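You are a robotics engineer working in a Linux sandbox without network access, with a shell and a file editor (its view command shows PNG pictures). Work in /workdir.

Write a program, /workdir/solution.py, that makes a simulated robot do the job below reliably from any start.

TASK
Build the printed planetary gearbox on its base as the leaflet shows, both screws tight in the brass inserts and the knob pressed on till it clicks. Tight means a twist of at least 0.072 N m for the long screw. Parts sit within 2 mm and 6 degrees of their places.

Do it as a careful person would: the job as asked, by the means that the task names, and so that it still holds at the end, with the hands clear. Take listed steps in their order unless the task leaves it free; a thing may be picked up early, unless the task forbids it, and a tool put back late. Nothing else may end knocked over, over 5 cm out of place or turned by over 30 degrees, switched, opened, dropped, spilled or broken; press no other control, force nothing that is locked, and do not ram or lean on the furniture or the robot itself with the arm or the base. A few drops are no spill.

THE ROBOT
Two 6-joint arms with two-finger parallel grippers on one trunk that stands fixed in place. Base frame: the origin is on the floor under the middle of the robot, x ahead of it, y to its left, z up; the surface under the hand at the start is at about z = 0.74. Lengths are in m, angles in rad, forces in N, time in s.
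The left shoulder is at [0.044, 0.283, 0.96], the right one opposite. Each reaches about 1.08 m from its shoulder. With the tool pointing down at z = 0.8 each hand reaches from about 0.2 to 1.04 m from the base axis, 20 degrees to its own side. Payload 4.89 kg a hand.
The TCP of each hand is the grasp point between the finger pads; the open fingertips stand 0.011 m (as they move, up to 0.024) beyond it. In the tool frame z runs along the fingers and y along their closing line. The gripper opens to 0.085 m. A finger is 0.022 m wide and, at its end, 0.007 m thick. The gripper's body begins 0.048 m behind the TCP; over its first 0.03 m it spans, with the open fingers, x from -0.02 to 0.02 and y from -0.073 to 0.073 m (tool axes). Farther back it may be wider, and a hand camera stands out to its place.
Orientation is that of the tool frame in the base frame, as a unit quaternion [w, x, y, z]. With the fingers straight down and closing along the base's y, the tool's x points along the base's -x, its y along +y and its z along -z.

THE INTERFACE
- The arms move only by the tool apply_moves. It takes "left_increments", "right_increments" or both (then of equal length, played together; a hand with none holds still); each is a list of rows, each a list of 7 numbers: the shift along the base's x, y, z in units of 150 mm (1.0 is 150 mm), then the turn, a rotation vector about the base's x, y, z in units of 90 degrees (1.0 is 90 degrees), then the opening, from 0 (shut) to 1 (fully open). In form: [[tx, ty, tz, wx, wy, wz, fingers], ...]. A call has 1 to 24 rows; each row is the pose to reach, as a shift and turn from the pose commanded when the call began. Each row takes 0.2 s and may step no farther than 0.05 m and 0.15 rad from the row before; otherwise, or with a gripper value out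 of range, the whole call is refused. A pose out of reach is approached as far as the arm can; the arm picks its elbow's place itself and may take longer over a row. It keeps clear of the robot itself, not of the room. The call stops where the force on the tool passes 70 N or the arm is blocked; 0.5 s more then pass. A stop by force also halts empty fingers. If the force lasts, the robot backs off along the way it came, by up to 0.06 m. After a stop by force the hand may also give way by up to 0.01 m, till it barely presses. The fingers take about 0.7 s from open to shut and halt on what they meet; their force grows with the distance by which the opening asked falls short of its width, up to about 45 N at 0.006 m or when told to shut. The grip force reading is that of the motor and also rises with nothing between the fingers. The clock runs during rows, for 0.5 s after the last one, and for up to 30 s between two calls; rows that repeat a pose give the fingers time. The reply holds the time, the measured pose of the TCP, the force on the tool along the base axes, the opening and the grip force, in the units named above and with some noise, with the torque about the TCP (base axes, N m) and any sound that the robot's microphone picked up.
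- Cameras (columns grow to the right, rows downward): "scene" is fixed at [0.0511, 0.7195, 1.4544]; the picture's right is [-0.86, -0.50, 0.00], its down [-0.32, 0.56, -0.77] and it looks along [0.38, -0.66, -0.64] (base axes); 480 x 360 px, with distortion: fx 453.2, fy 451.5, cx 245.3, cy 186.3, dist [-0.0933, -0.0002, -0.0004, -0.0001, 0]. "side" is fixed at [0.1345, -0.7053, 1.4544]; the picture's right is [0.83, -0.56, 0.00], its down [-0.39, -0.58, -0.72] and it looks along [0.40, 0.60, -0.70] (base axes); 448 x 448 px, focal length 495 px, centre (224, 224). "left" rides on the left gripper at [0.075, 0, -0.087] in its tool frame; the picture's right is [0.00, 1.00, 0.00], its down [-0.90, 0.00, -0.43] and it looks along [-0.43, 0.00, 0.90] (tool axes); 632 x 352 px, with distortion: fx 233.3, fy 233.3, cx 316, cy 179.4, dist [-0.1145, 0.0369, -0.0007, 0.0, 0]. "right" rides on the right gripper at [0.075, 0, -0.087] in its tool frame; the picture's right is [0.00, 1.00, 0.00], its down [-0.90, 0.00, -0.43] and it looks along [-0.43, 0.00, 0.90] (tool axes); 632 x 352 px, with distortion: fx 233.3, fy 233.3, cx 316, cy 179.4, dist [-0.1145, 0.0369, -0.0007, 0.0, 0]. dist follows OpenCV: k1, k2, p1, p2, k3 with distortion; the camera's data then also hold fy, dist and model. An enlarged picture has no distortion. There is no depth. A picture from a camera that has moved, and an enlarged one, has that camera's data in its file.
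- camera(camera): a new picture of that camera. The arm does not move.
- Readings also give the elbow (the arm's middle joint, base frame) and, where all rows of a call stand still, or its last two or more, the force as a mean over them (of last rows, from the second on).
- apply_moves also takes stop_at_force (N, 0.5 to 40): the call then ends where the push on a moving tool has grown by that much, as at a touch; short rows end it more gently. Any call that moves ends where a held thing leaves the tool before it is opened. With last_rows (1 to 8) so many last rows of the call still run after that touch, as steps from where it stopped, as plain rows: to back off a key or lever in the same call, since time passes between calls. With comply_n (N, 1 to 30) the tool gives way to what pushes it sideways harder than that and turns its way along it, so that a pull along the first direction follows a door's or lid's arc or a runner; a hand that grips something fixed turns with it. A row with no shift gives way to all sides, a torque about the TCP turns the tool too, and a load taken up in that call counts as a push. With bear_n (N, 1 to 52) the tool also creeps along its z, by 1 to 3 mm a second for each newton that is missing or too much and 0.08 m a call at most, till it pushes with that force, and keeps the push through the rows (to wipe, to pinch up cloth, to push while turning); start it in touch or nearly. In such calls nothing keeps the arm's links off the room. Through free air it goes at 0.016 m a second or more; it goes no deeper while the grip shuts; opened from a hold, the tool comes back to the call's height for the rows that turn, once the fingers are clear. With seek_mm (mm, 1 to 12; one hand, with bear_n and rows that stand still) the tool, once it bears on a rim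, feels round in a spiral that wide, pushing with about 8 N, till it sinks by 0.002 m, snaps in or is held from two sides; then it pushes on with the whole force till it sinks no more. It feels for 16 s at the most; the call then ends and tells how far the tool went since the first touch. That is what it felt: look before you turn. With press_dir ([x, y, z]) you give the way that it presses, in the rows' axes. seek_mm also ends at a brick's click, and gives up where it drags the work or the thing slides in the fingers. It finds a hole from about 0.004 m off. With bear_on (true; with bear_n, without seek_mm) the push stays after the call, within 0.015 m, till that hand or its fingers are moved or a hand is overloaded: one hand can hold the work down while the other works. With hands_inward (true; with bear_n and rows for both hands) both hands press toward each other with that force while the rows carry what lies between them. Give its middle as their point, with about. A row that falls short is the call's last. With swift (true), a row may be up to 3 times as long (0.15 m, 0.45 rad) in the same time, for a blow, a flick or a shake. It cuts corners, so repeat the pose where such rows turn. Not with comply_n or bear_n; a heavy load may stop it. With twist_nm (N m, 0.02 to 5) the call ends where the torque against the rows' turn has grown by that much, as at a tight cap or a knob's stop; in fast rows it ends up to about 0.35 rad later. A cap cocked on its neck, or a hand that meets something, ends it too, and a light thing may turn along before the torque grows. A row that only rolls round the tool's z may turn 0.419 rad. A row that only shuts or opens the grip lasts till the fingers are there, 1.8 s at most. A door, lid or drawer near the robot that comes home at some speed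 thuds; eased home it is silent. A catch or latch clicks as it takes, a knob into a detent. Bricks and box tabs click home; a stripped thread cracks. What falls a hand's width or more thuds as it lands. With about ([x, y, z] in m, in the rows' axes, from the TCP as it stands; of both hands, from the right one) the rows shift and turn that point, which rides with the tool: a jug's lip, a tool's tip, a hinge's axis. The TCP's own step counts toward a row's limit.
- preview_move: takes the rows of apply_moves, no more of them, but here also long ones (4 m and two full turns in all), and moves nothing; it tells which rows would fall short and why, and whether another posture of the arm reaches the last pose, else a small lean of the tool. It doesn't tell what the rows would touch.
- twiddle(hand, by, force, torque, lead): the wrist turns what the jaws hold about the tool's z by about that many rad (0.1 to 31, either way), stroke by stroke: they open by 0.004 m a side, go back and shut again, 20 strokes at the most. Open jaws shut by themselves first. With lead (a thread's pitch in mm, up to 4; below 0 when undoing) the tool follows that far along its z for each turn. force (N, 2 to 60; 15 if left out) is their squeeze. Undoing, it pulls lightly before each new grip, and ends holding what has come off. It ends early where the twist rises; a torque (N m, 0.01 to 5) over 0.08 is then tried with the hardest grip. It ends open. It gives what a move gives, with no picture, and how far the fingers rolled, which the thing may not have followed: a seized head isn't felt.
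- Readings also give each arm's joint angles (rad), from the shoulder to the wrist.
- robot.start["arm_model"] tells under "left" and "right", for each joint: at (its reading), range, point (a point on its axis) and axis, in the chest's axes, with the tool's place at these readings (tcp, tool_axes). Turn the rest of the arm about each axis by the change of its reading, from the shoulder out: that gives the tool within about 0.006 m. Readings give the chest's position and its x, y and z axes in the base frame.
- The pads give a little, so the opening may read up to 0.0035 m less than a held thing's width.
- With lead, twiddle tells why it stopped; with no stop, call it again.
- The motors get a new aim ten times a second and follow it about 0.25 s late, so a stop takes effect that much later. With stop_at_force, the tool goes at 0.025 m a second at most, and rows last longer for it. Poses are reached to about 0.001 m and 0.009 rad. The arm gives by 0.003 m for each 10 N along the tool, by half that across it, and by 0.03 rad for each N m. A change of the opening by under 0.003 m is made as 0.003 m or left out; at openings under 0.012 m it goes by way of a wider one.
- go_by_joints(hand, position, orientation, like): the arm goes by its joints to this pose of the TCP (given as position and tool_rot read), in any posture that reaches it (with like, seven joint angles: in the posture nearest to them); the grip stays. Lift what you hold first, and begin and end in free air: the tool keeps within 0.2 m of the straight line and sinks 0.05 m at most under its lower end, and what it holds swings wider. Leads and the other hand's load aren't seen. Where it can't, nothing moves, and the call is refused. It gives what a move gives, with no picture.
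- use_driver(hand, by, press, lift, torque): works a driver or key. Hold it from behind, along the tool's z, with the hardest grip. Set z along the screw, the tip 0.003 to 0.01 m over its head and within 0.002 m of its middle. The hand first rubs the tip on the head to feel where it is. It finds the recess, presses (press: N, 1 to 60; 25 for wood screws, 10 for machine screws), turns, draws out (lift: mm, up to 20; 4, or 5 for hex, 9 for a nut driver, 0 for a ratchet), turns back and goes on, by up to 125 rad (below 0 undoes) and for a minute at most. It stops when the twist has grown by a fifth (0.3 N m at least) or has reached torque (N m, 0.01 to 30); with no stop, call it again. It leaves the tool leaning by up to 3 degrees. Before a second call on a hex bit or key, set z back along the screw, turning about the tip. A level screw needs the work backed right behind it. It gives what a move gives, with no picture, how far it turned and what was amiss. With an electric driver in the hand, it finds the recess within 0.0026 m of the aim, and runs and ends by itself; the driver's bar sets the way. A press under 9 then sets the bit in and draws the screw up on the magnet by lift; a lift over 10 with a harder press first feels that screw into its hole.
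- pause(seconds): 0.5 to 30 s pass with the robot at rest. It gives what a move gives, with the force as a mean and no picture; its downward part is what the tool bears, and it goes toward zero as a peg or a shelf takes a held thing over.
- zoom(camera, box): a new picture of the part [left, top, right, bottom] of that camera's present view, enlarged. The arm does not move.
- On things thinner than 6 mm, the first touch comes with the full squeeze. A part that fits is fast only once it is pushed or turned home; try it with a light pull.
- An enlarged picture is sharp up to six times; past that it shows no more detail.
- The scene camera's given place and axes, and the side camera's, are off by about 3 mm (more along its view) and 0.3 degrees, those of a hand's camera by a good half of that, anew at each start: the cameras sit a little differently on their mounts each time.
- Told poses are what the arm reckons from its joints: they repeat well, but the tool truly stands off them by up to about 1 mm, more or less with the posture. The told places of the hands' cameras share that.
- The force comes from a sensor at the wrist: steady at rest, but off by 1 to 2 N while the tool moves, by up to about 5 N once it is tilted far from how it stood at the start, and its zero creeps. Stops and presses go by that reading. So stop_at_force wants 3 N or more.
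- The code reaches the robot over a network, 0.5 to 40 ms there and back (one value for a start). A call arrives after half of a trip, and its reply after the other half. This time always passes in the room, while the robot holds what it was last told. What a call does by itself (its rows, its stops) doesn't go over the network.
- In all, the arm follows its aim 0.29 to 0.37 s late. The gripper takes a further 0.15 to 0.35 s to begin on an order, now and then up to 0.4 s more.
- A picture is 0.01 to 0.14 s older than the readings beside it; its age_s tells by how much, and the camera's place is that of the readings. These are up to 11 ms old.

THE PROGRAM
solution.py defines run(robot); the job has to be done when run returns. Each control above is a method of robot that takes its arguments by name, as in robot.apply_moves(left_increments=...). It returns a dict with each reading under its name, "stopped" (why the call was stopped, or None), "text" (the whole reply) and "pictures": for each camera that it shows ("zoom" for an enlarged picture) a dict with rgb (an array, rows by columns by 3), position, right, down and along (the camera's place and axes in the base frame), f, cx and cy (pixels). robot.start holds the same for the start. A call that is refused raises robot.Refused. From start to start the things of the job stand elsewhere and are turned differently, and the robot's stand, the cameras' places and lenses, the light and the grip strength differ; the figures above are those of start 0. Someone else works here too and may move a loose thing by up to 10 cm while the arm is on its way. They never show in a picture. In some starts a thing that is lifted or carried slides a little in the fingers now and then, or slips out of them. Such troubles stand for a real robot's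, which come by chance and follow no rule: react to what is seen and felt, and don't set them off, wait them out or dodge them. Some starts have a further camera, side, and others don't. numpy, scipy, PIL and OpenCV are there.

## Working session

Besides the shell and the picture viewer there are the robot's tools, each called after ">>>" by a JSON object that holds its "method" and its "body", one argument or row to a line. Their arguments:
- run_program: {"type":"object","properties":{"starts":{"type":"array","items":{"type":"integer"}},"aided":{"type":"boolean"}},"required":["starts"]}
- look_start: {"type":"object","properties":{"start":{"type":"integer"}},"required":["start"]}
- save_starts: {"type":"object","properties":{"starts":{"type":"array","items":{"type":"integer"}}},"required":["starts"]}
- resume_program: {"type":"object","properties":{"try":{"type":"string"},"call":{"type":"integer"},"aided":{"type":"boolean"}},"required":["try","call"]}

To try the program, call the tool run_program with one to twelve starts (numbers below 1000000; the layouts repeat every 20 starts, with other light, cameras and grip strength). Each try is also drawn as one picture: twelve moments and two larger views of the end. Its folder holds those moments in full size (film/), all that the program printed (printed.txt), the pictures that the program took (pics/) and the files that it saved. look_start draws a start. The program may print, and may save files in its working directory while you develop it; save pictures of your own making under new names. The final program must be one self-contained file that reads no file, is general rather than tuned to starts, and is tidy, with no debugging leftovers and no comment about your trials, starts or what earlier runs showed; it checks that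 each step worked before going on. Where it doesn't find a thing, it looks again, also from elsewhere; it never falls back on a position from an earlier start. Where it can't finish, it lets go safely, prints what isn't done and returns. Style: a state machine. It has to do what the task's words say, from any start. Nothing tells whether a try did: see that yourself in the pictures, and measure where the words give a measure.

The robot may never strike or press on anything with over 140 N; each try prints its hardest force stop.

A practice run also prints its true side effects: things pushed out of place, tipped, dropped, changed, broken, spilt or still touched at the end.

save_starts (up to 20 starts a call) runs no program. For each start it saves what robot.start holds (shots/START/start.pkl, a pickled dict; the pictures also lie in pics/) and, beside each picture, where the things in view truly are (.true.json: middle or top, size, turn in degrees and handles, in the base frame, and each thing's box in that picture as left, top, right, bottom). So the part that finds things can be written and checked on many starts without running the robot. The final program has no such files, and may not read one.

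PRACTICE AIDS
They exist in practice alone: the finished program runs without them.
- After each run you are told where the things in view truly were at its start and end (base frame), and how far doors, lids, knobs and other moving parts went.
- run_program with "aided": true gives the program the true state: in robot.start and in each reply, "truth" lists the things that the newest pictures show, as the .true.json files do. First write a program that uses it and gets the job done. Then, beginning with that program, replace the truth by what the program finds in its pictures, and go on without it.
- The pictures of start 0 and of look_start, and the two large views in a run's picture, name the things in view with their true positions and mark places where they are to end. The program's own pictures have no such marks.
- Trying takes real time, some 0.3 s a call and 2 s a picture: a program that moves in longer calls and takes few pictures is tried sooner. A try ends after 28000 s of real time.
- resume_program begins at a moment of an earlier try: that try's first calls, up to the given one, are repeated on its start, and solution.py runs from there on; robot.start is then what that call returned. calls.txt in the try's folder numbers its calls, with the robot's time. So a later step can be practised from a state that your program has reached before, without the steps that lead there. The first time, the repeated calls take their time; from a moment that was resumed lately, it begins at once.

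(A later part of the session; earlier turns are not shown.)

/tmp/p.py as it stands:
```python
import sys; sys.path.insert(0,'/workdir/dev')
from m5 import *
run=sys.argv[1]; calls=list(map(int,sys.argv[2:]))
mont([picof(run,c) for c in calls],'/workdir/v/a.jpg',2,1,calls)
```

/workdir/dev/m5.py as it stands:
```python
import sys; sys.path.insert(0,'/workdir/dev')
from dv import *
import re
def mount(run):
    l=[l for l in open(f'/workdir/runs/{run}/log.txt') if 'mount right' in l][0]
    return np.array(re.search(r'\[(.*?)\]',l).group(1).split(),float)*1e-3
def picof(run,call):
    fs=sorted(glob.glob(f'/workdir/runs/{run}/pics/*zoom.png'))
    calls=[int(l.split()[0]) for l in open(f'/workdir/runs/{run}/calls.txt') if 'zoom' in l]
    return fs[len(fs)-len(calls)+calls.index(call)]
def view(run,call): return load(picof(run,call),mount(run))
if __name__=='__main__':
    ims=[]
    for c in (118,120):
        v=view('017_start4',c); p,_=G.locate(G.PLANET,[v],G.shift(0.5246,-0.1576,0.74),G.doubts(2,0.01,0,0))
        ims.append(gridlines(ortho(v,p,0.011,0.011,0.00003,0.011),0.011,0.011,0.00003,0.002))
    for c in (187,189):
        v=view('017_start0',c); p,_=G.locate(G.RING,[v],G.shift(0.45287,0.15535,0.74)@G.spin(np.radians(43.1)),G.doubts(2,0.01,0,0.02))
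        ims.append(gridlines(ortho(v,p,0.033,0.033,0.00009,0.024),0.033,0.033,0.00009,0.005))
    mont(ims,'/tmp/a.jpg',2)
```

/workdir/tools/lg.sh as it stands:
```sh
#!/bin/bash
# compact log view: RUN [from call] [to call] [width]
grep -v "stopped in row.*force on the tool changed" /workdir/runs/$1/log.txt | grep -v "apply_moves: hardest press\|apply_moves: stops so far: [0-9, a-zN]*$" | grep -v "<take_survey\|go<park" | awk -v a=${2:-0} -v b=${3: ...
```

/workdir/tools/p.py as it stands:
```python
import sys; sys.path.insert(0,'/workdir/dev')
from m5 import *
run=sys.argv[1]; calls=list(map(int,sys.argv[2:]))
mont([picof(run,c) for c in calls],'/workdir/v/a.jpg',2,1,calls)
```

```bash
cd /workdir && tools/lg.sh 029_start103 222 275 135 | grep -v "go<rise" ; python3 tools/p.py 029_start100 72 74
```

```text
 set_fingers<pick #222 l [340.50 25.87 767.77] yaw 11.0 tilt 0.4 err -0.1 -0.0 0.2 F -0.7 0.0 0.5 w 57.9 
 grasp #224 [340.39 26.21 779.49] yaw 10.9 tilt 0.1 share 0.93 in tool -0.02 0.22 0.13 
== carry [the lower ring] call 224 t=410
 grasp #226 [577.52 25.61 873.02] yaw -8.6 tilt 0.4 share 0.87 in tool -0.04 0.21 0.14 
 measure_stack #227 [537.78 31.16 740.00] yaw 171.6 tilt 0.0 share 0.76 moved -0.02 -0.03 -0.00
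 dowel_drift #227 [512.24 12.22 750.00] yaw -75.9 tilt 0.2 share 0.64 moved 0.01 0.02 0.00
 dowel_drift #227 [563.35 50.12 749.99] yaw -60.9 tilt 0.2 share 0.67 moved 0.01 -0.01 -0.01
== insert [the lower ring] call 227 t=414
 go<insert #228 l [537.10 30.95 900.95] yaw -8.4 tilt 0.4 err -0.4 -0.1 -0.3 F -0.7 0.2 -0.3 w 57.9 
 go<insert #229 l [537.60 31.05 859.15] yaw -8.4 tilt 0.4 err 0.1 0.0 0.3 F -0.7 -0.1 -0.1 w 57.9 
 go<insert #231 l [538.00 30.95 803.55] yaw -8.4 tilt 0.4 err 0.4 -0.1 10.7 F -0.7 0.0 0.2 w 57.9 STOP
 go<insert #233 l [538.10 31.15 806.55] yaw -8.4 tilt 0.4 err -0.2 0.1 0.0 F -0.9 0.1 -0.4 w 57.9 
 go<insert #234 l [538.10 31.05 803.45] yaw -8.4 tilt 0.3 err -0.2 0.0 10.6 F -1.2 0.2 0.7 w 57.9 STOP
 go<insert #236 l [537.50 31.45 806.35] yaw -7.5 tilt 0.5 err 0.5 -0.1 -0.1 F -0.2 -1.8 -0.3 w 57.9 
 go<insert #237 l [537.40 31.25 803.65] yaw -7.5 tilt 0.5 err 0.4 -0.3 10.8 F -0.5 -0.9 0.5 w 57.9 STOP
 go<insert #239 l [537.30 30.45 806.35] yaw -8.8 tilt 0.5 err -0.4 0.3 -0.3 F -0.4 1.6 -0.1 w 57.9 
 go<insert #240 l [537.30 30.55 803.35] yaw -8.8 tilt 0.5 err -0.4 0.4 10.5 F -0.7 -0.3 1.5 w 57.9 STOP
 go<insert #242 l [538.10 31.35 806.45] yaw -8.3 tilt 0.5 err -0.1 -0.4 0.1 F -0.9 0.1 -0.3 w 57.9 
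 go<insert #243 l [538.00 31.45 803.55] yaw -8.3 tilt 0.5 err -0.2 -0.3 10.7 F -0.4 -0.2 0.3 w 57.9 STOP
 go<insert #245 l [536.90 30.75 806.25] yaw -7.7 tilt 0.7 err 0.3 -0.1 -0.3 F 1.3 -0.3 -0.1 w 57.9 
 go<insert #246 l [537.20 30.85 803.45] yaw -7.7 tilt 0.5 err 0.6 0.0 10.6 F 0.1 0.3 0.6 w 57.9 STOP
 go<insert #248 l [537.60 30.95 806.15] yaw -8.5 tilt 0.4 err -0.9 0.5 -0.3 F -3.1 0.5 0.2 w 57.9 
 go<insert #249 l [538.10 30.45 803.65] yaw -8.6 tilt 0.4 err -0.4 0.0 10.8 F -1.4 0.1 0.3 w 57.9 STOP
 go<insert #251 l [537.00 31.65 806.25] yaw -8.5 tilt 0.7 err -0.3 -0.5 -0.4 F 0.3 -0.9 -0.2 w 57.9 
 go<insert #252 l [537.20 31.65 803.65] yaw -8.6 tilt 0.5 err -0.1 -0.5 10.8 F -0.2 -0.6 0.7 w 57.9 STOP
 go<insert #254 l [537.40 30.75 806.45] yaw -7.7 tilt 0.5 err 0.4 0.9 -0.2 F -0.5 2.6 0.1 w 57.9 
 go<insert #255 l [537.10 30.35 803.45] yaw -7.7 tilt 0.3 err 0.1 0.5 10.6 F -0.1 0.5 0.1 w 57.9 STOP
 go<insert #257 l [538.00 31.35 805.75] yaw -8.4 tilt 0.6 err -0.9 -0.1 -0.7 F -3.3 -0.2 0.1 w 57.9 
the lower ring: it does not go in
== recover [the lower ring] call 257 t=463
== carry [the lower ring] call 260 t=469
 grasp #262 [577.71 25.40 868.29] yaw -8.5 tilt 0.4 share 0.94 in tool 0.08 0.22 5.37 MOVED
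 measure_stack #263 [537.70 30.99 740.00] yaw 171.6 tilt 0.0 share 0.77 moved -0.08 -0.17 -0.00
 dowel_drift #263 [512.20 12.02 750.00] yaw -75.9 tilt 0.2 share 0.24 moved 0.03 0.02 0.00
 dowel_drift #263 [563.13 49.94 750.01] yaw -60.9 tilt 0.7 share 0.52 moved -0.10 -0.05 0.01
== insert [the lower ring] call 263 t=471
 go<insert #264 l [538.37 31.52 901.64] yaw -8.5 tilt 0.5 err 0.5 0.5 0.6 F -0.9 0.1 -0.3 w 57.9 
 go<insert #265 l [538.67 31.12 865.04] yaw -8.5 tilt 0.6 err 0.8 0.1 1.0 F -0.7 0.3 -0.3 w 57.9 
 settle<insert #266 l [537.27 31.32 863.84] yaw -8.5 tilt 0.6 err -0.2 0.3 0.5 F -0.7 0.1 -0.1 w 57.9 
 settle<insert #267 l [539.07 31.22 863.94] yaw -8.5 tilt 0.6 err 1.1 0.2 0.4 F -0.6 0.1 -0.2 w 57.9 
 settle<insert #268 l [537.87 31.32 863.94] yaw -8.5 tilt 0.6 err 0.6 0.4 0.4 F -0.7 -0.0 -0.0 w 57.9 
 go<insert #270 l [537.67 30.92 803.54] yaw -8.5 tilt 0.6 err 0.8 0.1 5.5 F -0.8 -0.4 0.9 w 57.9 STOP
== release [the lower ring] call 270 t=489
 set_fingers<let_go #271 l [537.77 30.92 803.54] yaw -8.5 tilt 0.6 err 0.9 0.1 0.0 F -0.8 0.1 0.6 w 62.7 
== check [the lower ring] call 272 t=493
 check #274 [537.75 31.19 769.96] yaw -8.6 tilt 0.2 share 0.95 moved 0.05 0.20 -0.04
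== choose [the middle carrier] call 274 t=494
 plan left [294.49 -194.09 776.38] yaw 19.7 tilt 7.3 part [316.68 -186.16 746.55] yaw -78.3 tilt 50.3
== pick [the middle carrier] call 274 t=494
```

```bash
cd /workdir && tools/lg.sh 029_start105 292 312 135 | head -24; echo ...;  tools/lg.sh 029_start105 405 465 135 | grep -v "go<rise"
```

```text
 check #292 [449.19 16.34 802.85] yaw -92.8 tilt 0.4 share 0.88 moved -0.08 -0.02 0.85
== choose [planet 3 of stage 2] call 292 t=556
 plan right [326.82 161.30 769.25] yaw 15.0 tilt 7.2 part [331.91 162.66 740.00] yaw 0.0 tilt 0.0
== pick [planet 3 of stage 2] call 292 t=556
 measure_part #296 [334.01 163.50 740.66] yaw 0.0 tilt 7.3 share 0.53 moved 2.10 0.84 0.66
 measure_part #296 [338.13 164.09 745.20] yaw -1.3 tilt 32.7 share 0.74 moved 6.23 1.42 -0.80
 go<pick #297 r [328.06 161.36 787.67] yaw 14.1 tilt 3.1 err -0.5 -0.4 0.3 F 0.1 1.4 0.1 w 24.3 
 settle<pick #298 r [328.66 162.16 787.77] yaw 14.1 tilt 3.1 err -0.3 0.2 0.6 F 0.2 0.7 0.0 w 24.3 
 go<pick #299 r [327.36 161.86 773.27] yaw 14.1 tilt 3.1 err -0.9 0.0 0.4 F -0.6 0.9 0.2 w 24.3 
 set_fingers<pick #300 r [327.36 161.86 773.27] yaw 14.1 tilt 3.1 err -0.9 0.0 0.4 F -0.6 0.9 0.3 w 16.7 
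 go<rise #301 r [327.66 161.46 812.67] yaw 14.1 tilt 3.1 err -0.6 -0.4 -0.2 F -0.2 0.2 0.0 w 16.7 
 grasp #302 [338.53 164.08 792.03] yaw -5.2 tilt 32.6 share 0.15 in tool 0.28 -0.14 -7.51 MOVED
planet 3 of stage 2: it is not clear how it sits in the fingers
== recover [planet 3 of stage 2] call 302 t=574
 go<rise #305 r [328.01 162.02 846.30] yaw 14.1 tilt 3.1 err 0.3 0.5 0.2 F -0.9 0.6 -0.3 w 16.7 
== carry [planet 3 of stage 2] call 305 t=579
== set_down [planet 3 of stage 2] call 305 t=579
 go<lower_to #307 r [351.81 49.62 770.30] yaw 29.7 tilt 36.0 err 0.7 0.7 2.7 F -0.2 2.1 -0.6 w 16.7 STOP
 set_fingers<let_go #308 r [351.81 49.62 770.30] yaw 29.7 tilt 36.0 err 0.7 0.7 0.0 F -0.3 2.1 -0.9 w 21.7 
 go<rise #309 r [351.61 49.42 800.20] yaw 29.7 tilt 35.9 err 0.5 0.5 -0.1 F -0.1 2.2 -1.3 w 21.7 
== choose [planet 3 of stage 2] call 309 t=589
 plan right [346.00 46.00 767.42] yaw 10.7 tilt 0.0 part [346.00 46.00 740.00] yaw 10.7 tilt 0.0
== pick [planet 3 of stage 2] call 309 t=589
...
 measure_part #405 [372.41 134.40 753.19] yaw 106.0 tilt 0.3 share 0.89 moved 0.86 -0.39 0.19
 go<pick #406 r [373.08 134.72 788.58] yaw 15.7 tilt 0.3 err 0.6 0.3 0.2 F -0.1 1.0 -0.5 w 30.0 
 settle<pick #407 r [372.98 134.72 788.58] yaw 15.7 tilt 0.2 err 0.9 0.6 0.3 F 0.3 1.3 -0.1 w 30.0 
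 go<pick #408 r [372.88 134.82 780.08] yaw 15.7 tilt 0.2 err 0.8 0.7 0.2 F -0.5 0.7 0.1 w 30.0 
 set_fingers<pick #409 r [372.78 134.82 780.08] yaw 15.7 tilt 0.3 err 0.7 0.7 0.2 F -0.6 0.6 0.1 w 22.0 
 grasp #411 [372.56 134.72 793.03] yaw 106.0 tilt 0.2 share 0.96 in tool -0.02 -0.01 -0.19 
== carry [the bearing in the cover] call 411 t=747
 grasp #413 [478.22 3.54 888.51] yaw 90.5 tilt 0.4 share 0.97 in tool 0.03 0.01 0.03 
 measure_stack #414 [456.38 3.32 740.00] yaw 90.7 tilt 0.0 share 0.74 moved 0.26 -0.01 -0.00
== insert [the bearing in the cover] call 414 t=752
 go<insert #415 r [457.71 3.78 915.52] yaw 0.2 tilt 0.5 err 0.9 0.5 -0.3 F -0.6 0.9 -0.5 w 21.7 
 go<insert #416 r [457.81 3.98 873.62] yaw 0.2 tilt 0.5 err 1.0 0.7 -0.3 F -0.8 1.0 -0.0 w 21.7 
 settle<insert #417 r [457.31 3.18 873.62] yaw 0.2 tilt 0.5 err 1.1 0.4 -0.5 F -0.2 0.7 -0.0 w 21.7 
 go<insert #418 r [457.41 3.08 852.42] yaw 0.2 tilt 0.5 err 1.2 0.3 7.3 F -0.6 1.0 1.0 w 21.7 STOP
 bear<insert #419 r [457.61 3.38 851.02] yaw 0.2 tilt 0.4 err 1.4 0.6 -1.4 F -1.2 0.8 7.4 w 22.0 
 go<insert #420 r [457.21 2.78 851.12] yaw 0.2 tilt 0.5 err -0.4 -0.6 0.1 F -0.2 1.4 2.5 w 22.0 
 go<insert #421 r [457.01 3.08 850.92] yaw 0.1 tilt 0.3 err 0.8 0.3 5.8 F -0.9 0.9 0.4 w 22.0 STOP
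== release [the bearing in the cover] call 421 t=765
 set_fingers<let_go #422 r [457.01 2.98 850.92] yaw 0.1 tilt 0.3 err -0.3 -0.3 0.0 F -0.5 0.8 0.0 w 27.2 
== press [the bearing in the cover] call 423 t=769
 go<press #424 r [456.11 3.28 863.02] yaw 0.1 tilt 0.3 err -0.3 -0.0 0.5 F -0.8 0.9 0.1 w 12.0 
 go<press #425 r [456.31 3.48 857.22] yaw 0.2 tilt 0.3 err -0.1 0.2 8.7 F -0.4 0.6 0.7 w 12.0 STOP
 bear<press #426 r [456.61 3.58 856.92] yaw 0.2 tilt 0.5 err 0.2 0.3 -0.3 F -2.2 0.1 13.7 w 12.0 
 go<press #427 r [455.31 3.08 881.02] yaw 0.2 tilt 0.3 err -1.1 -0.2 -2.5 F -0.1 0.9 0.1 w 12.0 
== check [the bearing in the cover] call 427 t=776
 check #429 [456.45 3.22 824.31] yaw 90.7 tilt 0.9 share 0.67 moved 0.07 -0.10 2.31
 check #431 [456.60 3.07 824.81] yaw 90.7 tilt 3.4 share 0.78 moved 0.22 -0.25 2.81
 check #433 [456.57 2.87 825.12] yaw 90.7 tilt 4.4 share 0.82 moved 0.19 -0.45 3.12
the bearing in the cover: it does not sit in its place
== recover [the bearing in the cover] call 433 t=785
 set_fingers<back_off #436 r [456.98 3.38 914.29] yaw -45.8 tilt 0.1 err 0.0 0.0 0.0 F -0.7 0.7 -0.1 w 30.0 
 go<back_off #437 r [456.88 3.18 954.39] yaw -45.8 tilt 0.1 err -0.0 -0.2 0.1 F -0.3 0.5 -0.1 w 30.0 
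== choose [the bearing in the cover] call 437 t=791
== search [the bearing in the cover] call 437 t=791
 inspect #443 [456.87 2.81 825.52] yaw -166.6 tilt 6.5 share 0.79 moved 0.50 -0.51 -11.48
== choose [the bearing in the cover] call 443 t=801
 plan right [454.64 4.86 852.08] yaw -42.5 tilt 6.5 part [456.87 2.81 825.52] yaw -166.6 tilt 6.5
== pick [the bearing in the cover] call 443 t=801
 measure_part #447 [456.98 2.67 825.28] yaw -166.6 tilt 6.9 share 0.75 moved 0.11 -0.14 -0.24
 go<pick #448 r [453.79 5.18 860.38] yaw -45.0 tilt 6.7 err -0.2 -0.5 0.1 F 0.1 0.9 0.4 w 30.4 
 go<pick #449 r [454.79 4.68 851.78] yaw -45.0 tilt 6.7 err 0.1 -0.3 -0.0 F -0.3 0.5 0.4 w 30.4 
 set_fingers<pick #450 r [454.79 4.68 851.98] yaw -45.0 tilt 6.7 err 0.1 -0.3 0.2 F -0.4 0.5 0.7 w 22.0 
 grasp #452 [456.65 2.50 864.72] yaw -166.6 tilt 6.2 share 0.94 in tool -0.00 0.01 0.11 
== carry [the bearing in the cover] call 452 t=821
 grasp #454 [478.13 3.83 889.28] yaw -119.1 tilt 0.1 share 0.95 in tool 0.02 0.00 0.13 
 measure_stack #455 [456.27 2.62 740.00] yaw 90.8 tilt 0.0 share 0.80 moved -0.11 -0.70 -0.00
== insert [the bearing in the cover] call 455 t=824
 go<insert #456 r [455.80 2.35 916.28] yaw 2.4 tilt 0.5 err -0.5 -0.2 0.1 F -0.8 0.7 0.1 w 22.0 
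 go<insert #457 r [456.00 2.55 874.28] yaw 2.4 tilt 0.6 err -0.3 0.0 0.3 F -0.0 0.7 -0.2 w 22.0 
 go<insert #458 r [456.20 2.55 849.78] yaw 2.4 tilt 0.6 err -0.1 0.0 5.0 F -0.9 0.7 0.8 w 22.0 STOP
== release [the bearing in the cover] call 458 t=833
 set_fingers<let_go #459 r [456.20 2.55 849.78] yaw 2.4 tilt 0.6 err -0.1 0.0 0.0 F -1.0 0.7 0.1 w 27.2 
== press [the bearing in the cover] call 460 t=837
 go<press #461 r [456.00 2.15 862.88] yaw 2.4 tilt 0.1 err -0.3 -0.5 0.4 F -0.1 0.5 -0.6 w 12.0 
 go<press #462 r [456.10 2.65 853.18] yaw 2.4 tilt 0.1 err -0.2 0.0 4.7 F -0.9 0.8 1.3 w 12.0 STOP
 bear<press #463 r [456.20 2.75 853.08] yaw 2.4 tilt 0.2 err -0.1 0.1 -0.1 F -3.0 -1.1 13.6 w 12.0 
 go<press #464 r [456.20 2.55 881.68] yaw 2.4 tilt 0.1 err -0.1 -0.1 -1.8 F -0.5 0.8 -0.1 w 12.0 
== check [the bearing in the cover] call 464 t=845
```

```bash
cd /workdir; wc -l src/*.py; cat src/a_head.py; cat src/i_bench.py
```

```text
    89 src/a_head.py
   114 src/b_shape.py
   104 src/c_kinds.py
   341 src/d_view.py
   154 src/e_survey.py
   235 src/f_hand.py
   123 src/g_room.py
    40 src/h_steps.py
   256 src/i_bench.py
   554 src/j_build.py
  2010 total
"""Builds the printed planetary gearbox on its base, in the order of the leaflet.

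Things are found by their colours in a survey of the table and then measured by fitting
their edges in enlarged pictures. A state machine takes each part through
FIND, PICK, CARRY, FIT and CHECK, and goes back to an earlier state where one fails.
"""
import itertools
from typing import NamedTuple

import cv2
import numpy as np
from scipy.optimize import least_squares
from scipy.spatial.transform import Rotation

MM = 0.001
TABLE = 0.74
UP = np.array([0.0, 0.0, 1.0])


# ---------------------------------------------------------------- poses

def turn(vector):
    return Rotation.from_rotvec(vector).as_matrix()


def turn_vector(matrix):
    return Rotation.from_matrix(matrix[:3, :3]).as_rotvec()


def pose(position=(0, 0, 0), rotation=np.eye(3)):
    matrix = np.eye(4)
    matrix[:3, :3], matrix[:3, 3] = rotation, position
    return matrix


def spin(angle):
    return pose(rotation=turn(UP * angle))


def lean(angle):
    return pose(rotation=turn([0, angle, 0]))


def shift(x=0.0, y=0.0, z=0.0):
    return pose((x, y, z))


def inverse(matrix):
    return np.linalg.inv(matrix)


def carry(matrix, points):
    return np.asarray(points) @ matrix[:3, :3].T + matrix[:3, 3]


def unit(vectors):
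    return vectors / (np.linalg.norm(vectors, axis=-1, keepdims=True) + 1e-12)


def wrap(angle, period=2 * np.pi):
    return (angle + period / 2) % period - period / 2


def swing(axis):
    """The shortest turn that takes the vertical to this axis, as a rotation vector."""
    side = np.cross(UP, axis)
    if np.linalg.norm(side) < 1e-9:
        side = np.array([1e-9, 0, 0])
    return unit(side) * np.arccos(np.clip(axis[2], -1, 1))


def tilt_of(matrix):
    return np.arccos(np.clip(matrix[2, 2], -1, 1))


def yaw_of(matrix):
    level = turn(-swing(matrix[:3, 2])) @ matrix[:3, :3]
    return np.arctan2(level[1, 0], level[0, 0])


def upright(matrix):
    return pose(matrix[:3, 3]) @ spin(yaw_of(matrix))


def apart(a, b):
    """The level distance between two poses."""
    return np.linalg.norm(a[:2, 3] - b[:2, 3])


# ---------------------------------------------------------------- the workbench

SURVEY_HEIGHT = 1.12
SURVEY_STATIONS = [(x, y) for x, way in ((0.575, 1), (0.335, -1)) for y in (-0.48, -0.25, 0.0, 0.2)[::way]]
CARRIERS = (OUTPUT_CARRIER, MIDDLE_CARRIER)
PLAIN = 0.62   # the share of agreeing edges that leaves no doubt


class Bench:
    """What is known about the table, how it is found out, and the ways of the hands over it."""

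    def __init__(self, robot):
        self.robot = robot
        self.left, self.right = Hand(robot, "left"), Hand(robot, "right")
        self.hand = self.left
        self.base = self.room = self.first_room = self.first_survey = None
        self.fixtures = {}   # the rack, the board and the driver's block
        self.loose = []      # the driver, and the parts that wait to be built in
        self.built = []      # parts that are home

    def things(self):
        return [self.base, *self.fixtures.values(), *self.loose, *self.built]

    def last(self, *kinds):
        return next(thing for thing in reversed(self.built) if thing.kind in kinds)

    def blinds(self):
        """What hides the lower end of a thing that stands in a hole."""
        return [thing.blind for thing in (self.base, *self.built, self.fixtures[RACK], self.fixtures[BLOCK])]

    def relief(self, without=None):
        away = (without, self.right.load, self.left.load)
        return Relief(self.room, [thing for thing in self.things() if thing not in away])

    # ------------------------------------------------------------ getting about

    def travel(self, hand, goal):
        """Takes a hand up, across and down to a pose, as low as is clear of everything."""
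        relief, lowest, ways = self.relief(), max(hand.aim[2, 3], goal[2, 3]), []
        for level in [lowest, *np.arange(lowest + 0.02, 1.2, 0.02)]:
            ends = [shift(z=level - end[2, 3]) @ end for end in (hand.aim, goal)]
            line = hand.line(*ends, 0.02)
            if all(relief.is_clear(hand, tool) for tool in [ends[0], *line]):
                ways.append(ends)
                if all(map(hand.reaches, line)):
                    ways = [ends]
                    break
        if not hand.go(*(ways[0] if ways else ends), goal, step=0.025 if hand.load else 0.04):
            raise Trouble("the hand did not get to its place")

    def hover(self, hand, *tools):
        """Takes a hand to one of the poses, raised until it is clear there. The first is preferred, then low ones."""
        relief = self.relief()
        tools = [relief.clear_above(hand, tool) for tool in tools]
        costs = [tool[2, 3] + 0.05 * (i > 0) + 0.002 * i if hand.reaches(tool) else np.inf
                 for i, tool in enumerate(tools)]
        if min(costs) == np.inf:
            raise Trouble("the place is out of the hand's reach")
        self.travel(hand, tools[np.argmin(costs)])

    def look_at(self, point, yaw, margin, back=0.075, blinds=()):
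        """A picture of a point from above, with the tool that far back from it if the arm gets there."""
        over = np.r_[point[:2], max(point[2] + 0.085, 0.86)]
        offsets = (-back, 0), (-0.04, 0.05), (-0.04, -0.05), (0, 0.06), (0, -0.06), (0.04, 0)
        self.hover(self.hand, *(pointing_down(over, yaw) @ shift(x, y) for x, y in offsets),
                   *(pointing_down(over + (x, 0, 0.04)) for x in (0.08, 0.13)))
        return self.hand.look(point, margin, blinds)

    def park(self, hand):
        raised = shift(z=max(1.13 - hand.aim[2, 3], 0)) @ hand.aim
        if not hand.go(raised, pointing_down((0.35, 0.68 * hand.side, 1.15))):
            raise Trouble("the hand did not get out of the way")

    def use(self, hand):
        if hand is not self.hand:
            self.park(self.hand)
            self.hand = hand

    # ------------------------------------------------------------ learning the table

    def take_survey(self, aside=0.0):
        self.use(self.right)
        hand, views = self.right, []
        hand.opening = FULL_WIDTH
        hand.rise(SURVEY_HEIGHT - hand.aim[2, 3], 0.04)
        for x, y in np.add(SURVEY_STATIONS, (0.4 * aside, -aside)):
            hand.go(pointing_down((x, y, SURVEY_HEIGHT)))
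            views.append(hand.look((x + 0.006, y, TABLE), 0.215))
        return Survey(views)

    def find_driver(self, survey):
        """Looks closely at the tall blue thing in a survey. Notes where its block is and returns the driver's pose."""
        for spot, _ in survey.spots(DRIVER, 2):
            views = []
            for y in (0.07, -0.07):
                self.right.go(pointing_down((spot[0] + 0.01, spot[1] + y, SURVEY_HEIGHT)))
                views.append(self.right.look([spot + 0.09 * UP, spot - 0.1 * UP], 0.065))
            places = [shift(*spot[:2], TABLE) @ spin(angle) for angle in np.arange(0, np.pi, 0.1)]
            driver = best_fit(locate(DRIVER, views, start, doubts(5, 2, 0.03, 0.05), 3 * MM)
                              for start in best_of(DRIVER.shape, views, places, grid(0.03, 2.5 * MM), 2.5 * MM, 3))
            for view in views:
                view.blinds.append((DRIVER.shape, driver.place))
            block = locate(BLOCK, views, shift(z=TABLE - driver.place[2, 3]) @ upright(driver.place), doubts(5, 0, 0, 0.8))
            if driver.share > DRIVER.sure and block.share > BLOCK.sure:
                self.fixtures[BLOCK] = Thing(BLOCK, block.place)
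                return driver.place
        raise Trouble("the driver is not to be seen in its block")

    def find_fixtures(self, survey):
        """Notes where the rack and the board are. What stands on them goes with them."""
        racks = [[place] for place in survey.find(RACK)]
        boards = [[shift(*place[:2, 3], TABLE) @ spin(angle) @ shift(-x * MM, -y * MM)
                   for angle in np.arange(0, 2 * np.pi, 0.05) for x, y in BEARING_PEGS]
                  for place in survey.find(BEARING, 2)]
        for kind, guesses in ((RACK, racks), (BOARD, boards)):
            if not guesses:
                continue
            found, known = best_fit(survey.measure(kind, poses, 3 * MM) for poses in guesses), self.fixtures.get(kind)
            if known is None:
                self.fixtures[kind] = Thing(kind, found.place)
            elif found.share > survey.measure(kind, [known.place]).share + 0.1:
                for thing in self.loose:
                    if height_map([known])[map_cells(thing.centre)] > 0:
                        thing.place = found.place @ inverse(known.place) @ thing.place
                known.place = found.place

    def find_things(self, survey, driver, kinds):
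        """Notes the driver, what the rack and the board hold, the parts of these kinds, and whatever else is there."""
        for kind in (RACK, BOARD):
            self.fixtures[kind].place = survey.measure(kind, [self.fixtures[kind].place]).place
        self.loose = [Thing(kind, self.fixtures[RACK].place @ shift(x * MM, 0, 6 * MM))
                      for kind, x in zip((DOWEL, DOWEL, SCREW, SCREW), RACK_SLOTS)]
        self.loose += [Thing(BEARING, self.fixtures[BOARD].place @ shift(x * MM, y * MM, 13 * MM)) for x, y in BEARING_PEGS]
        self.loose.append(Thing(DRIVER, driver))
        for kind in kinds:
            self.loose += [Thing(kind, place) for place in survey.find(kind, sum(step.kind is kind for step in STEPS))]
        self.room = Room(survey, self.things())

    def calibrate(self, hand):
        """Finds out how a hand's camera truly sits, from views of the bare base."""
        self.use(hand)
        top, relief, views = self.base.top, self.relief(), []
        for yaw, back, height in ((0, -0.075, 0.13), (0, 0.02, 0.09), (0.7, 0, 0.18), (1.4, -0.06, 0.1), (-1, 0, 0.1)):
            tool = relief.clear_above(hand, pointing_down(top + UP * height, -hand.side * yaw) @ shift(back))
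            if hand.reaches(tool):
                self.travel(hand, tool)
                views.append(hand.look(top, 0.05))
        if len(views) < 3:
            raise Trouble("the base is out of the hand's reach")
        mount, place = calibrate(views, BASE.shape, self.base.place)
        if fit(BASE.shape, views, place, doubts(0.1, 0.1)).share < 0.5:
            raise Trouble("the base is not where it was")
        hand.mount, self.base.place = mount, place

    def inspect(self, part, point):
        """Looks closely, from three sides, for a part that lies near a point."""
        kind, relief = part.kind, self.relief(part)
        over = pointing_down((point[0] + 0.075, point[1], 0.9))
        if not relief.allows(self.hand, over):
            self.use(self.right if relief.allows(self.right, over) or point[1] < 0 else self.left)
        self.hand.opening = FULL_WIDTH
        grounds = relief.grounds(point, kind.size / 2)
        target = np.r_[point[:2], TABLE + grounds[0] * MM + kind.width / 2]
        blinds = [] if kind.stands else self.blinds()
        views = [self.look_at(target, yaw * self.hand.side, 0.65 * kind.size + 0.025, back, blinds)
                 for yaw, back in ((0, 0.075), (-0.6, 0.0), (0.9, 0.01))]
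        if kind.stands:
            return rummage(kind, views, target, grounds)
        return max(rummage(kind, views, target, []), find_rod(kind, views, relief, target), key=lambda found: found.share)

    def likely_places(self, part, aside):
        """The points at which a lost part may be: where it was, what a new survey shows, and on the gearbox."""
        kind = part.kind
        yield part.centre
        survey = self.take_survey(aside)
        self.find_fixtures(survey)
        self.room = Room(survey, self.things())
        ignored = (height_map([self.base]) > 0) | (self.first_room.guessed > TABLE + 0.06) | survey.shut_off
        points = [carry(place, UP * kind.height / 2) for place in survey.find(kind, 8)] if kind.mark else []
        points = [point for point in points if not ignored[map_cells(point)] and self.is_unclaimed(part, point)][:3]
        if aside == 0:
            points += [point for point, _ in survey.changes(self.first_survey, kind, ignored, 6)]
        yield from [*points, self.base.top, part.centre]

    def is_unclaimed(self, part, point):
        """Whether no other thing of the part's kind is known to be at a point."""
        kind = part.kind
        return all(np.linalg.norm(point[:2] - thing.centre[:2]) > kind.width / 2 + 2 * MM
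                   or abs(point[2] - thing.centre[2]) > max(kind.height, 20 * MM)
                   for thing in self.things() if thing.kind is kind and thing is not part)

    def hunt(self, part, aside, sure):
        """The pose of a part that is not where it was known to be."""
        finds = []
        for point in self.likely_places(part, aside):
            try:
                found = self.inspect(part, point)
            except Trouble:
                continue
            if found.share > sure and self.is_unclaimed(part, carry(found.place, UP * part.kind.height / 2)):
                finds.append(found)
                if found.share > min(part.kind.sure + 0.15, PLAIN):
                    break
        if not finds:
            raise Trouble("it is not to be seen")
        return max(finds, key=lambda found: found.share).place

    # ------------------------------------------------------------ the gearbox

    def stack_shape(self):
        """The base with those of its parts that cannot turn or shift on it."""
        shape, back = BASE.shape, inverse(self.base.place)
        for thing in self.built:
            offset = carry(back, thing.place[:3, 3])
            if thing.kind in (BEARING, RING, COVER):
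                shape = shape.plus(thing.kind.shape, offset * UP)
            elif thing.kind in CARRIERS:
                shape = shape.plus(Shape().cylinder(23, 16, 35), offset * UP)
        return shape

    def deck(self):
        """The uppermost of the gearbox's square parts."""
        return [thing for thing in (self.base, *self.built) if thing.kind in (BASE, RING, COVER)][-1]

    def move_stack(self, place):
        change = place @ inverse(self.base.place)
        for thing in (self.base, *self.built):
            thing.place = change @ thing.place

    def measure_stack(self, hand):
        """Looks at the gearbox and brings its pose up to date. Returns the picture."""
        view, shape = hand.look_past(self.deck().top, 0.05), self.stack_shape()
        shape = shape.above(self.deck().place[2, 3] - TABLE - 0.5 * MM)
        found = locate(BASE, [view], self.base.place, doubts(3, 0, 0, 0.04), shape=shape)
        if found.share < BASE.sure:
            self.base.lost = True
            raise Trouble("the gearbox is not where it was")
        self.move_stack(found.place)
        return view

    def find_stack(self):
        """Looks for the gearbox from high up, all round where it was."""
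        hand, shape, views = self.hand, self.stack_shape(), []
        for y in (-0.04, 0.04):
            self.hover(hand, shift(0.12, y, 0.17) @ pointing_down(self.deck().top))
            views.append(hand.look_past(self.deck().top, 0.18))
        places = [self.base.place @ spin(angle) for angle in np.arange(-1.5, 1.6, 0.1)]
        starts = best_of(shape, views, places, grid(0.12, 4 * MM), 4 * MM, 3)
        found = best_fit(locate(BASE, views, start, doubts(5, 0, 0, 0.08), shape=shape)
                         for start in [self.base.place, *starts])
        if found.share < BASE.sure:
            raise Trouble("the gearbox is not to be seen")
        self.move_stack(found.place)
        self.base.lost = False
```

```bash
cd /workdir; cat src/h_steps.py src/j_build.py | head -330
```

```text
# ---------------------------------------------------------------- the leaflet

class Step:
    """One part to build in. Heights are in mm.

    seat: how high its lower end stands over the table when it is home
    entry: how far above its seat it may first touch
    slack: how far above its seat it is in far enough to be let go
    spot: where it stands on the base, or the number of a carrier's pin
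    twist: how far (rad) it may be turned to and fro to make it go in
    press: the force (N) that pushes it home
    """

    def __init__(self, name, kind, seat, entry, slack, spot=(0, 0), twist=0.0, press=0.0):
        self.name, self.kind, self.spot, self.twist, self.press = name, kind, spot, twist, press
        self.seat, self.entry, self.slack = seat * MM, entry * MM, slack * MM


def planets(stage, seat):
    return [Step(f"planet {pin + 1} of stage {stage}", PLANET, seat, 11, 6, pin) for pin in range(3)]


STEPS = [
    Step("the bearing in the base", BEARING, 26, 4, 2.3, press=15),
    Step("the output carrier", OUTPUT_CARRIER, 17, 16, 5),
    *planets(1, 41),
    *(Step(f"dowel {n + 1}", DOWEL, 10, 20, 11, spot) for n, spot in enumerate(DOWEL_HOLES)),
    Step("the lower ring", RING, 30, 58, 5),
    Step("the middle carrier", MIDDLE_CARRIER, 41, 12, 6, twist=0.25),
    *planets(2, 62),
    Step("the upper ring", RING, 54, 34, 5),
    Step("the sun gear", SUN, 62, 12, 6, twist=0.25),
    Step("the cover", COVER, 78, 26, 2),
    Step("the bearing in the cover", BEARING, 82, 22, 2.3, press=15),
    *(Step(f"screw {n + 1}", SCREW, 29, 57, 20, spot) for n, spot in enumerate(INSERTS)),
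    Step("the screws tightened and the driver back in its block", DRIVER, 0, 64, 10),
    Step("the knob", KNOB, 93, 11, 6, press=38),
]


# ---------------------------------------------------------------- the job

HOVER = 0.075
TOOTH = np.pi / 6
BIT = UP * 5 * MM      # the bit's point in the driver's frame
THREAD = 4 * MM        # how far a screw sinks until it is tight
PECKS = 9              # tries to get a part in before it is measured anew
PATIENCE = 9           # troubles in one step before the job is given up


def grip_styles(kind):
    """The ways in which the pads may lie on a thing, the plainest first: cost, and the tool in the thing's frame."""
    full, tip, styles = kind.middle[2] - kind.tips, tip_length(kind.width), []
    for angle in np.arange(-24, 25) * 0.125:
        margins = [0.011] + [margin for margin in (0.007, 0.0045, 0.003, 0.0016) if angle]
        for margin, side in sorted({(margin, side * (margin < 0.011)) for margin in margins for side in (-1, 1)}):
            depth = full if margin == 0.011 else min(full, margin)
            tool = pose(kind.middle) @ lean(angle) @ DOWN @ shift(side * (0.011 - margin), 0, depth - tip)
            beyond = max(kind.tips - carry(tool, [(-0.011, 0, tip), (0.011, 0, tip)])[:, 2].min(), 0)
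            unseen = angle < 0 and not kind.stands   # the camera could not tell where a rod's end is
            styles.append((10 * abs(angle) + 0.6 * beyond / MM + 0.5 * (0.011 / margin - 1) + 3 * unseen, tool))
    return sorted(styles, key=lambda style: style[0])


def grip_frames(thing):
    """The thing's pose, turned about its axis in the ways in which the jaws can close on it."""
    kind, place = thing.kind, thing.place
    if kind in (RING, COVER, DRIVER):
        angles = np.arange(0, 2 * np.pi, kind.period if tilt_of(place) < 0.5 else np.pi / 2)
    else:
        angles = np.arange(24) * np.pi / 12 + np.arctan2(place[2, 1], place[2, 0]) * (tilt_of(place) > 0.01)
    return [frame for frame in (place @ spin(angle) for angle in angles) if abs(frame[2, 1]) < 0.4]


def grip_width(kind):
    return max(kind.width + (12 if kind.period else 8) * MM, 14 * MM)


def free_width(kind):
    return max(kind.width + 5 * MM, 12.5 * MM)


def drawn_back(tool, height):
    return shift(z=height) @ tool @ shift(z=-0.05)


class Builder(Bench):
    """The state machine. Each state is a method that returns the name of the next state."""

    def __init__(self, robot):
        super().__init__(robot)
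        self.index = 0
        self.troubles = 0
        self.part = None       # the thing being worked with
        self.approach = None   # the tool pose that grips it
        self.goal = None       # its pose when it is home
        self.early = 0.0       # how far above that the hand has to let it go
        self.entrance = None   # its pose just before it goes in
        self.failed = []       # hands and tool poses that did not work in this step
        self.slack_screws = []
        self.steadying = False

    @property
    def step(self):
        return STEPS[min(self.index, len(STEPS) - 1)]

    @property
    def sure(self):
        """The share of the part's edges that must agree with the pictures. If it is hard to find, less will do."""
        return self.part.kind.sure * max(1 - 0.1 * self.troubles, 0.7)

    def run(self, state="survey"):
        while state:
            try:
                state = getattr(self, state)()
            except (Trouble, self.robot.Refused) as trouble:
                print(f"{self.step.name}: {trouble}")
                self.troubles += 1
                state = "recover" if self.troubles < PATIENCE else "give_up"

    # ------------------------------------------------------------ learning the table

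    def survey(self):
        self.right.rise(max(SURVEY_HEIGHT - self.right.aim[2, 3], 0), 0.04)
        survey = self.take_survey(0.03 * (self.troubles % 3))
        bases, self.fixtures = survey.find(BASE), {}
        driver = self.find_driver(survey)
        self.find_fixtures(survey)
        if not bases or len(self.fixtures) < 3:
            raise Trouble("the base or a stand of the kit is not to be seen")
        self.base = Thing(BASE, bases[0])
        self.find_things(survey, driver, [])
        self.calibrate(self.right)
        for view in survey.views:
            view.correct(self.right.mount)
        self.find_things(survey, driver, [*CARRIERS, PLANET, RING, SUN, COVER, KNOB])
        self.calibrate(self.left)
        self.first_survey, self.first_room, self.troubles = survey, self.room, 0
        return "choose"

    def search(self):
        part, aside = self.part, 0.04 * (self.troubles % 3 == 2)
        part.place = self.find_driver(self.take_survey(aside)) if part.kind is DRIVER else self.hunt(part, aside, self.sure)
        part.lost = False
        return "choose"

    # ------------------------------------------------------------ taking a part

    def distrust(self, hand, tool):
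        """The cost of trying again what has failed."""
        return sum(2 + 5 * (np.linalg.norm(tool - other) < 0.5) for failer, other in self.failed
                   if failer is hand and apart(tool, other) < 0.05)

    def best_grasp(self, thing, hands, near=None):
        """The cost, hand and tool pose of the best way to grip a thing."""
        relief, width, frames = self.relief(thing), grip_width(thing.kind), grip_frames(thing)
        seat = pointing_down(self.seat_of(self.step)[:3, 3] + UP * (thing.kind.tips + 0.024))
        handicaps = {hand: 2 * (hand is not self.hand) + (hand is self.left) + 20 * (not relief.allows(hand, seat))
                     for hand in hands}
        best = np.inf, None, None
        for style_cost, style in grip_styles(thing.kind):
            if style_cost > best[0]:
                break
            for frame, hand in itertools.product(frames, hands):
                tool = frame @ style
                cost = style_cost + 10 * abs(frame[2, 1]) + handicaps[hand]
                if tool[2, 2] > -0.45 or cost > best[0]:
                    continue
                cost += hand.strain(tool) + self.distrust(hand, tool)
                cost += 0 if near is None else 8 * np.linalg.norm(tool - near)
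                if cost < best[0] and hand.reaches(tool @ shift(z=-HOVER)) and relief.allows(hand, tool):
                    cost += max(relief.cramp(hand, tool @ shift(z=-back), width) for back in (0, 0.015, 0.04))
                    best = min(best, (cost, hand, tool), key=lambda option: option[0])
        return best

    def choose(self):
        """Picks the part for the step, and the hand and the grip that suit it best."""
        if self.index == len(STEPS):
            return "finish"
        kind = self.step.kind
        if not any(thing.kind is kind for thing in self.loose):
            self.loose.append(Thing(kind, shift(*self.base.top[:2], TABLE), lost=True))
        parts = [thing for thing in self.loose if thing.kind is kind]
        parts = [thing for thing in parts if thing.has_fallen] or parts
        self.part = next((thing for thing in parts if thing.lost), None)
        if self.part:
            return "search"
        plans, hands = [], [self.right] if kind is DRIVER else [self.left, self.right]
        for thing in parts:
            flips = int(kind.either_way and tilt_of(thing.place) > 1.2)
            for thing.place in [thing.place] + [thing.place @ shift(z=kind.height) @ lean(np.pi)] * flips:
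                plans.append((*self.best_grasp(thing, hands), thing, thing.place))
        _, hand, self.approach, self.part, self.part.place = min(plans, key=lambda plan: plan[0])
        if hand is None:
            self.part.lost = True
            raise Trouble("no hand reaches it")
        self.use(hand)
        return "pick"

    def measure_part(self):
        """Measures the part from above and from where the hand will come."""
        hand, part, kind = self.hand, self.part, self.part.kind
        is_tilted = tilt_of(part.place) > 0.2
        in_hole = not (kind.stands or is_tilted)
        blinds, relief = self.blinds() if in_hole else [], self.relief(part)
        margin = 0.7 * (kind.size if is_tilted else kind.width) + 0.015
        views = [self.look_at(part.top if in_hole else part.centre, hand.heading(self.approach), margin, blinds=blinds)]
        self.travel(hand, self.approach @ shift(z=-HOVER))
        views.append(hand.look(part.middle, margin + min(kind.height, 0.08) / 6, blinds))
        if in_hole:
            found = locate(kind, views, part.place, doubts(5, 0.7, 0.02, 0.1 if kind.period else 0))
        elif kind.stands:
            found = locate(kind, views, part.place, doubts(5, 0.7 + 1.3 * is_tilted, 0.3, 0.1 * bool(kind.period or is_tilted)))
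        else:
            found = trace(kind, views, relief, part.centre, np.arctan2(part.place[1, 2], part.place[0, 2]))
        if kind.stands and found.share < min(kind.sure + 0.15, PLAIN):
            other = rummage(kind, views, part.centre, relief.grounds(part.centre, kind.size / 2))
            found = other if other.beats(found) else found
        if found.share < self.sure or not self.is_unclaimed(part, carry(found.place, UP * kind.height / 2)):
            part.lost = True
            raise Trouble("it is not where it was")
        place = found.place
        part.place = upright(place @ pose(kind.middle)) @ pose(-kind.middle) if tilt_of(place) < 0.1 else place
        if kind.teeth:
            part.place = to_tooth(kind, views, part.place)

    def pick(self):
        hand, part, kind = self.hand, self.part, self.part.kind
        hand.opening = grip_width(kind)
        self.failed.append((hand, self.approach))
        self.measure_part()
        self.failed.pop()
        tool = self.best_grasp(part, [hand], self.approach)[2]
        if tool is None or np.linalg.norm(tool - self.approach) > 0.5:
            raise Trouble("it does not lie as it seemed to")
        self.failed.append((hand, tool))
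        if not kind.stands and tilt_of(part.place) > 1:
            tool = shift(z=-1.5 * MM) @ tool   # the fingertips must touch the ground to get under a rod's middle
        hull = carry(inverse(tool) @ part.place, kind.hull)
        near = tool @ shift(z=-min(tip_length(kind.width) - hull[:, 2].min() + 4 * MM, HOVER))
        if not hand.go(near):
            raise Trouble("the hand did not get to it")
        hand.settle(near, UP * tip_length(kind.width), 0.5 * MM)
        if not hand.go(shift(*(hand.aim - near)[:2, 3]) @ tool, step=3 * MM, stop_at_force=5):
            if np.linalg.norm((hand.tool - tool)[:3, 3]) > 1.8 * MM:
                raise Trouble("the fingers met something")
        hand.set_fingers(kind.width - 3 * MM if kind is BEARING else 0)
        if not max(kind.width - 4 * MM, hand.opening + 1.5 * MM) < hand.width < kind.width + 2 * MM:
            part.lost = True
            raise Trouble("the fingers did not close on it")
        self.failed.pop()
        hand.take(part)
        hand.rise(0.04 if kind.stands else 0.075, 8 * MM)
        hand.measure_grasp()
        return "carry"

    # ------------------------------------------------------------ building it in

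    def seat_of(self, step):
        if step.kind is DRIVER:
            return self.fixtures[BLOCK].place
        x, y = np.multiply(PINS[step.spot] if step.kind is PLANET else step.spot, MM)
        if step.kind is PLANET:
            x, y, _ = carry(inverse(self.base.place) @ self.last(*CARRIERS).place, (x, y, 0))
        return self.base.place @ shift(x, y, step.seat)

    def turns_at(self, step):
        """The poses at its seat that the step's part may take. Gears are turned so that their teeth mesh."""
        seat, kind = self.seat_of(step), step.kind
        first, pitch = 0, kind.period if kind in (RING, COVER, DRIVER) else np.pi / 24
        if kind in (PLANET, MIDDLE_CARRIER, SUN):
            driven = yaw_of(inverse(self.base.place) @ self.last(*CARRIERS).place)
            first, pitch = (TOOTH / 2 - 2 * driven if kind is PLANET else 4 * driven), TOOTH
        return [seat @ spin(first + angle) for angle in np.arange(0, 2 * np.pi - 1e-6, pitch)]

    def best_goal(self, goals, slack, extra_cost):
        """Of poses for the held part the one that suits the hand best: cost, pose, and how early to let go."""
        hand, relief, best = self.hand, self.relief(), (np.inf, None, 0)
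        for goal, early in itertools.product(goals, np.linspace(0, slack, 6)):
            tool = shift(z=early) @ goal @ inverse(hand.grasp)
            cost = hand.strain(tool) + 6 * early / slack + extra_cost(goal)
            if cost < best[0] and hand.reaches(shift(z=0.1) @ tool) and relief.allows(hand, tool):
                cost += relief.cramp(hand, shift(z=0.5 * MM) @ tool, free_width(self.part.kind))
                best = min(best, (cost, goal, early), key=lambda option: option[0])
        return best

    def awkwardness(self, goal):
        """The middle carrier's pins are kept away from the dowels; the driver goes back as it stood."""
        if self.part.kind is MIDDLE_CARRIER:
            return 8 * abs(wrap(yaw_of(inverse(self.base.place) @ goal) - np.pi / 4 - np.pi / 6, np.pi / 3))
        if self.part.kind is DRIVER:
            return 10 * abs(yaw_of(inverse(self.part.place) @ goal))
        return 0

    def measure_carrier(self, view):
        top, count = self.last(*CARRIERS), self.step.spot
        shape = top.kind.shape
        for pin in range(count):
            shape = shape.plus(PLANET.shape, np.r_[PINS[pin], 0] * MM + UP * (top.kind.height - 11 * MM))
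        top.place = locate(top.kind, [view], top.place, doubts(2, 0.1, 0.002, 0.5), 2 * MM, shape).place
        for pin in range(count):
            self.built[pin - count].place = self.seat_of(STEPS[self.index - count + pin])

    def dowel_drift(self, view):
        """How far the dowels' tops stand from where they would if the dowels did not lean in their holes."""
        view.blinds += [thing.blind for thing in (self.base, *self.built) if thing.kind in (BASE, RING)]
        drifts = []
        for dowel in (thing for thing in self.built if thing.kind is DOWEL):
            found = fit(DOWEL.shape, [view], dowel.place, doubts(0.1, 0.3, 0.02), pivot=UP * 0.01)
            drifts.append((carry(found.place, UP * DOWEL.height) - dowel.top)[:2] * (found.share > DOWEL.sure))
        return np.mean(drifts, axis=0)

    def measure_block(self):
        block = self.fixtures[BLOCK]
        found = locate(BLOCK, [self.hand.look_past(block.top, 0.05)], block.place, doubts(3, 0, 0, 0.03), 8 * MM)
        if found.share < BLOCK.sure:
            raise Trouble("the block is not where it was")
        block.place = found.place

    def carry(self):
        """Holds the part over its place, so far back that the camera sees both, and measures both."""
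        hand, step, kind = self.hand, self.step, self.part.kind
        leaning = np.arccos(np.clip(-hand.grasp[2, 2], -1, 1))
        if kind is DRIVER and self.slack_screws and leaning < 0.12:
            return "drive" if self.steadying else "steady"
        cost, self.goal, self.early = self.best_goal(self.turns_at(step), 0.85 * step.slack, self.awkwardness)
        if kind is not DRIVER and leaning > 0.1 and (cost > 25 or (kind.teeth and leaning > 0.6)):
            return "set_down"
        if self.goal is None:
            raise Trouble("the hand does not reach its place")
```

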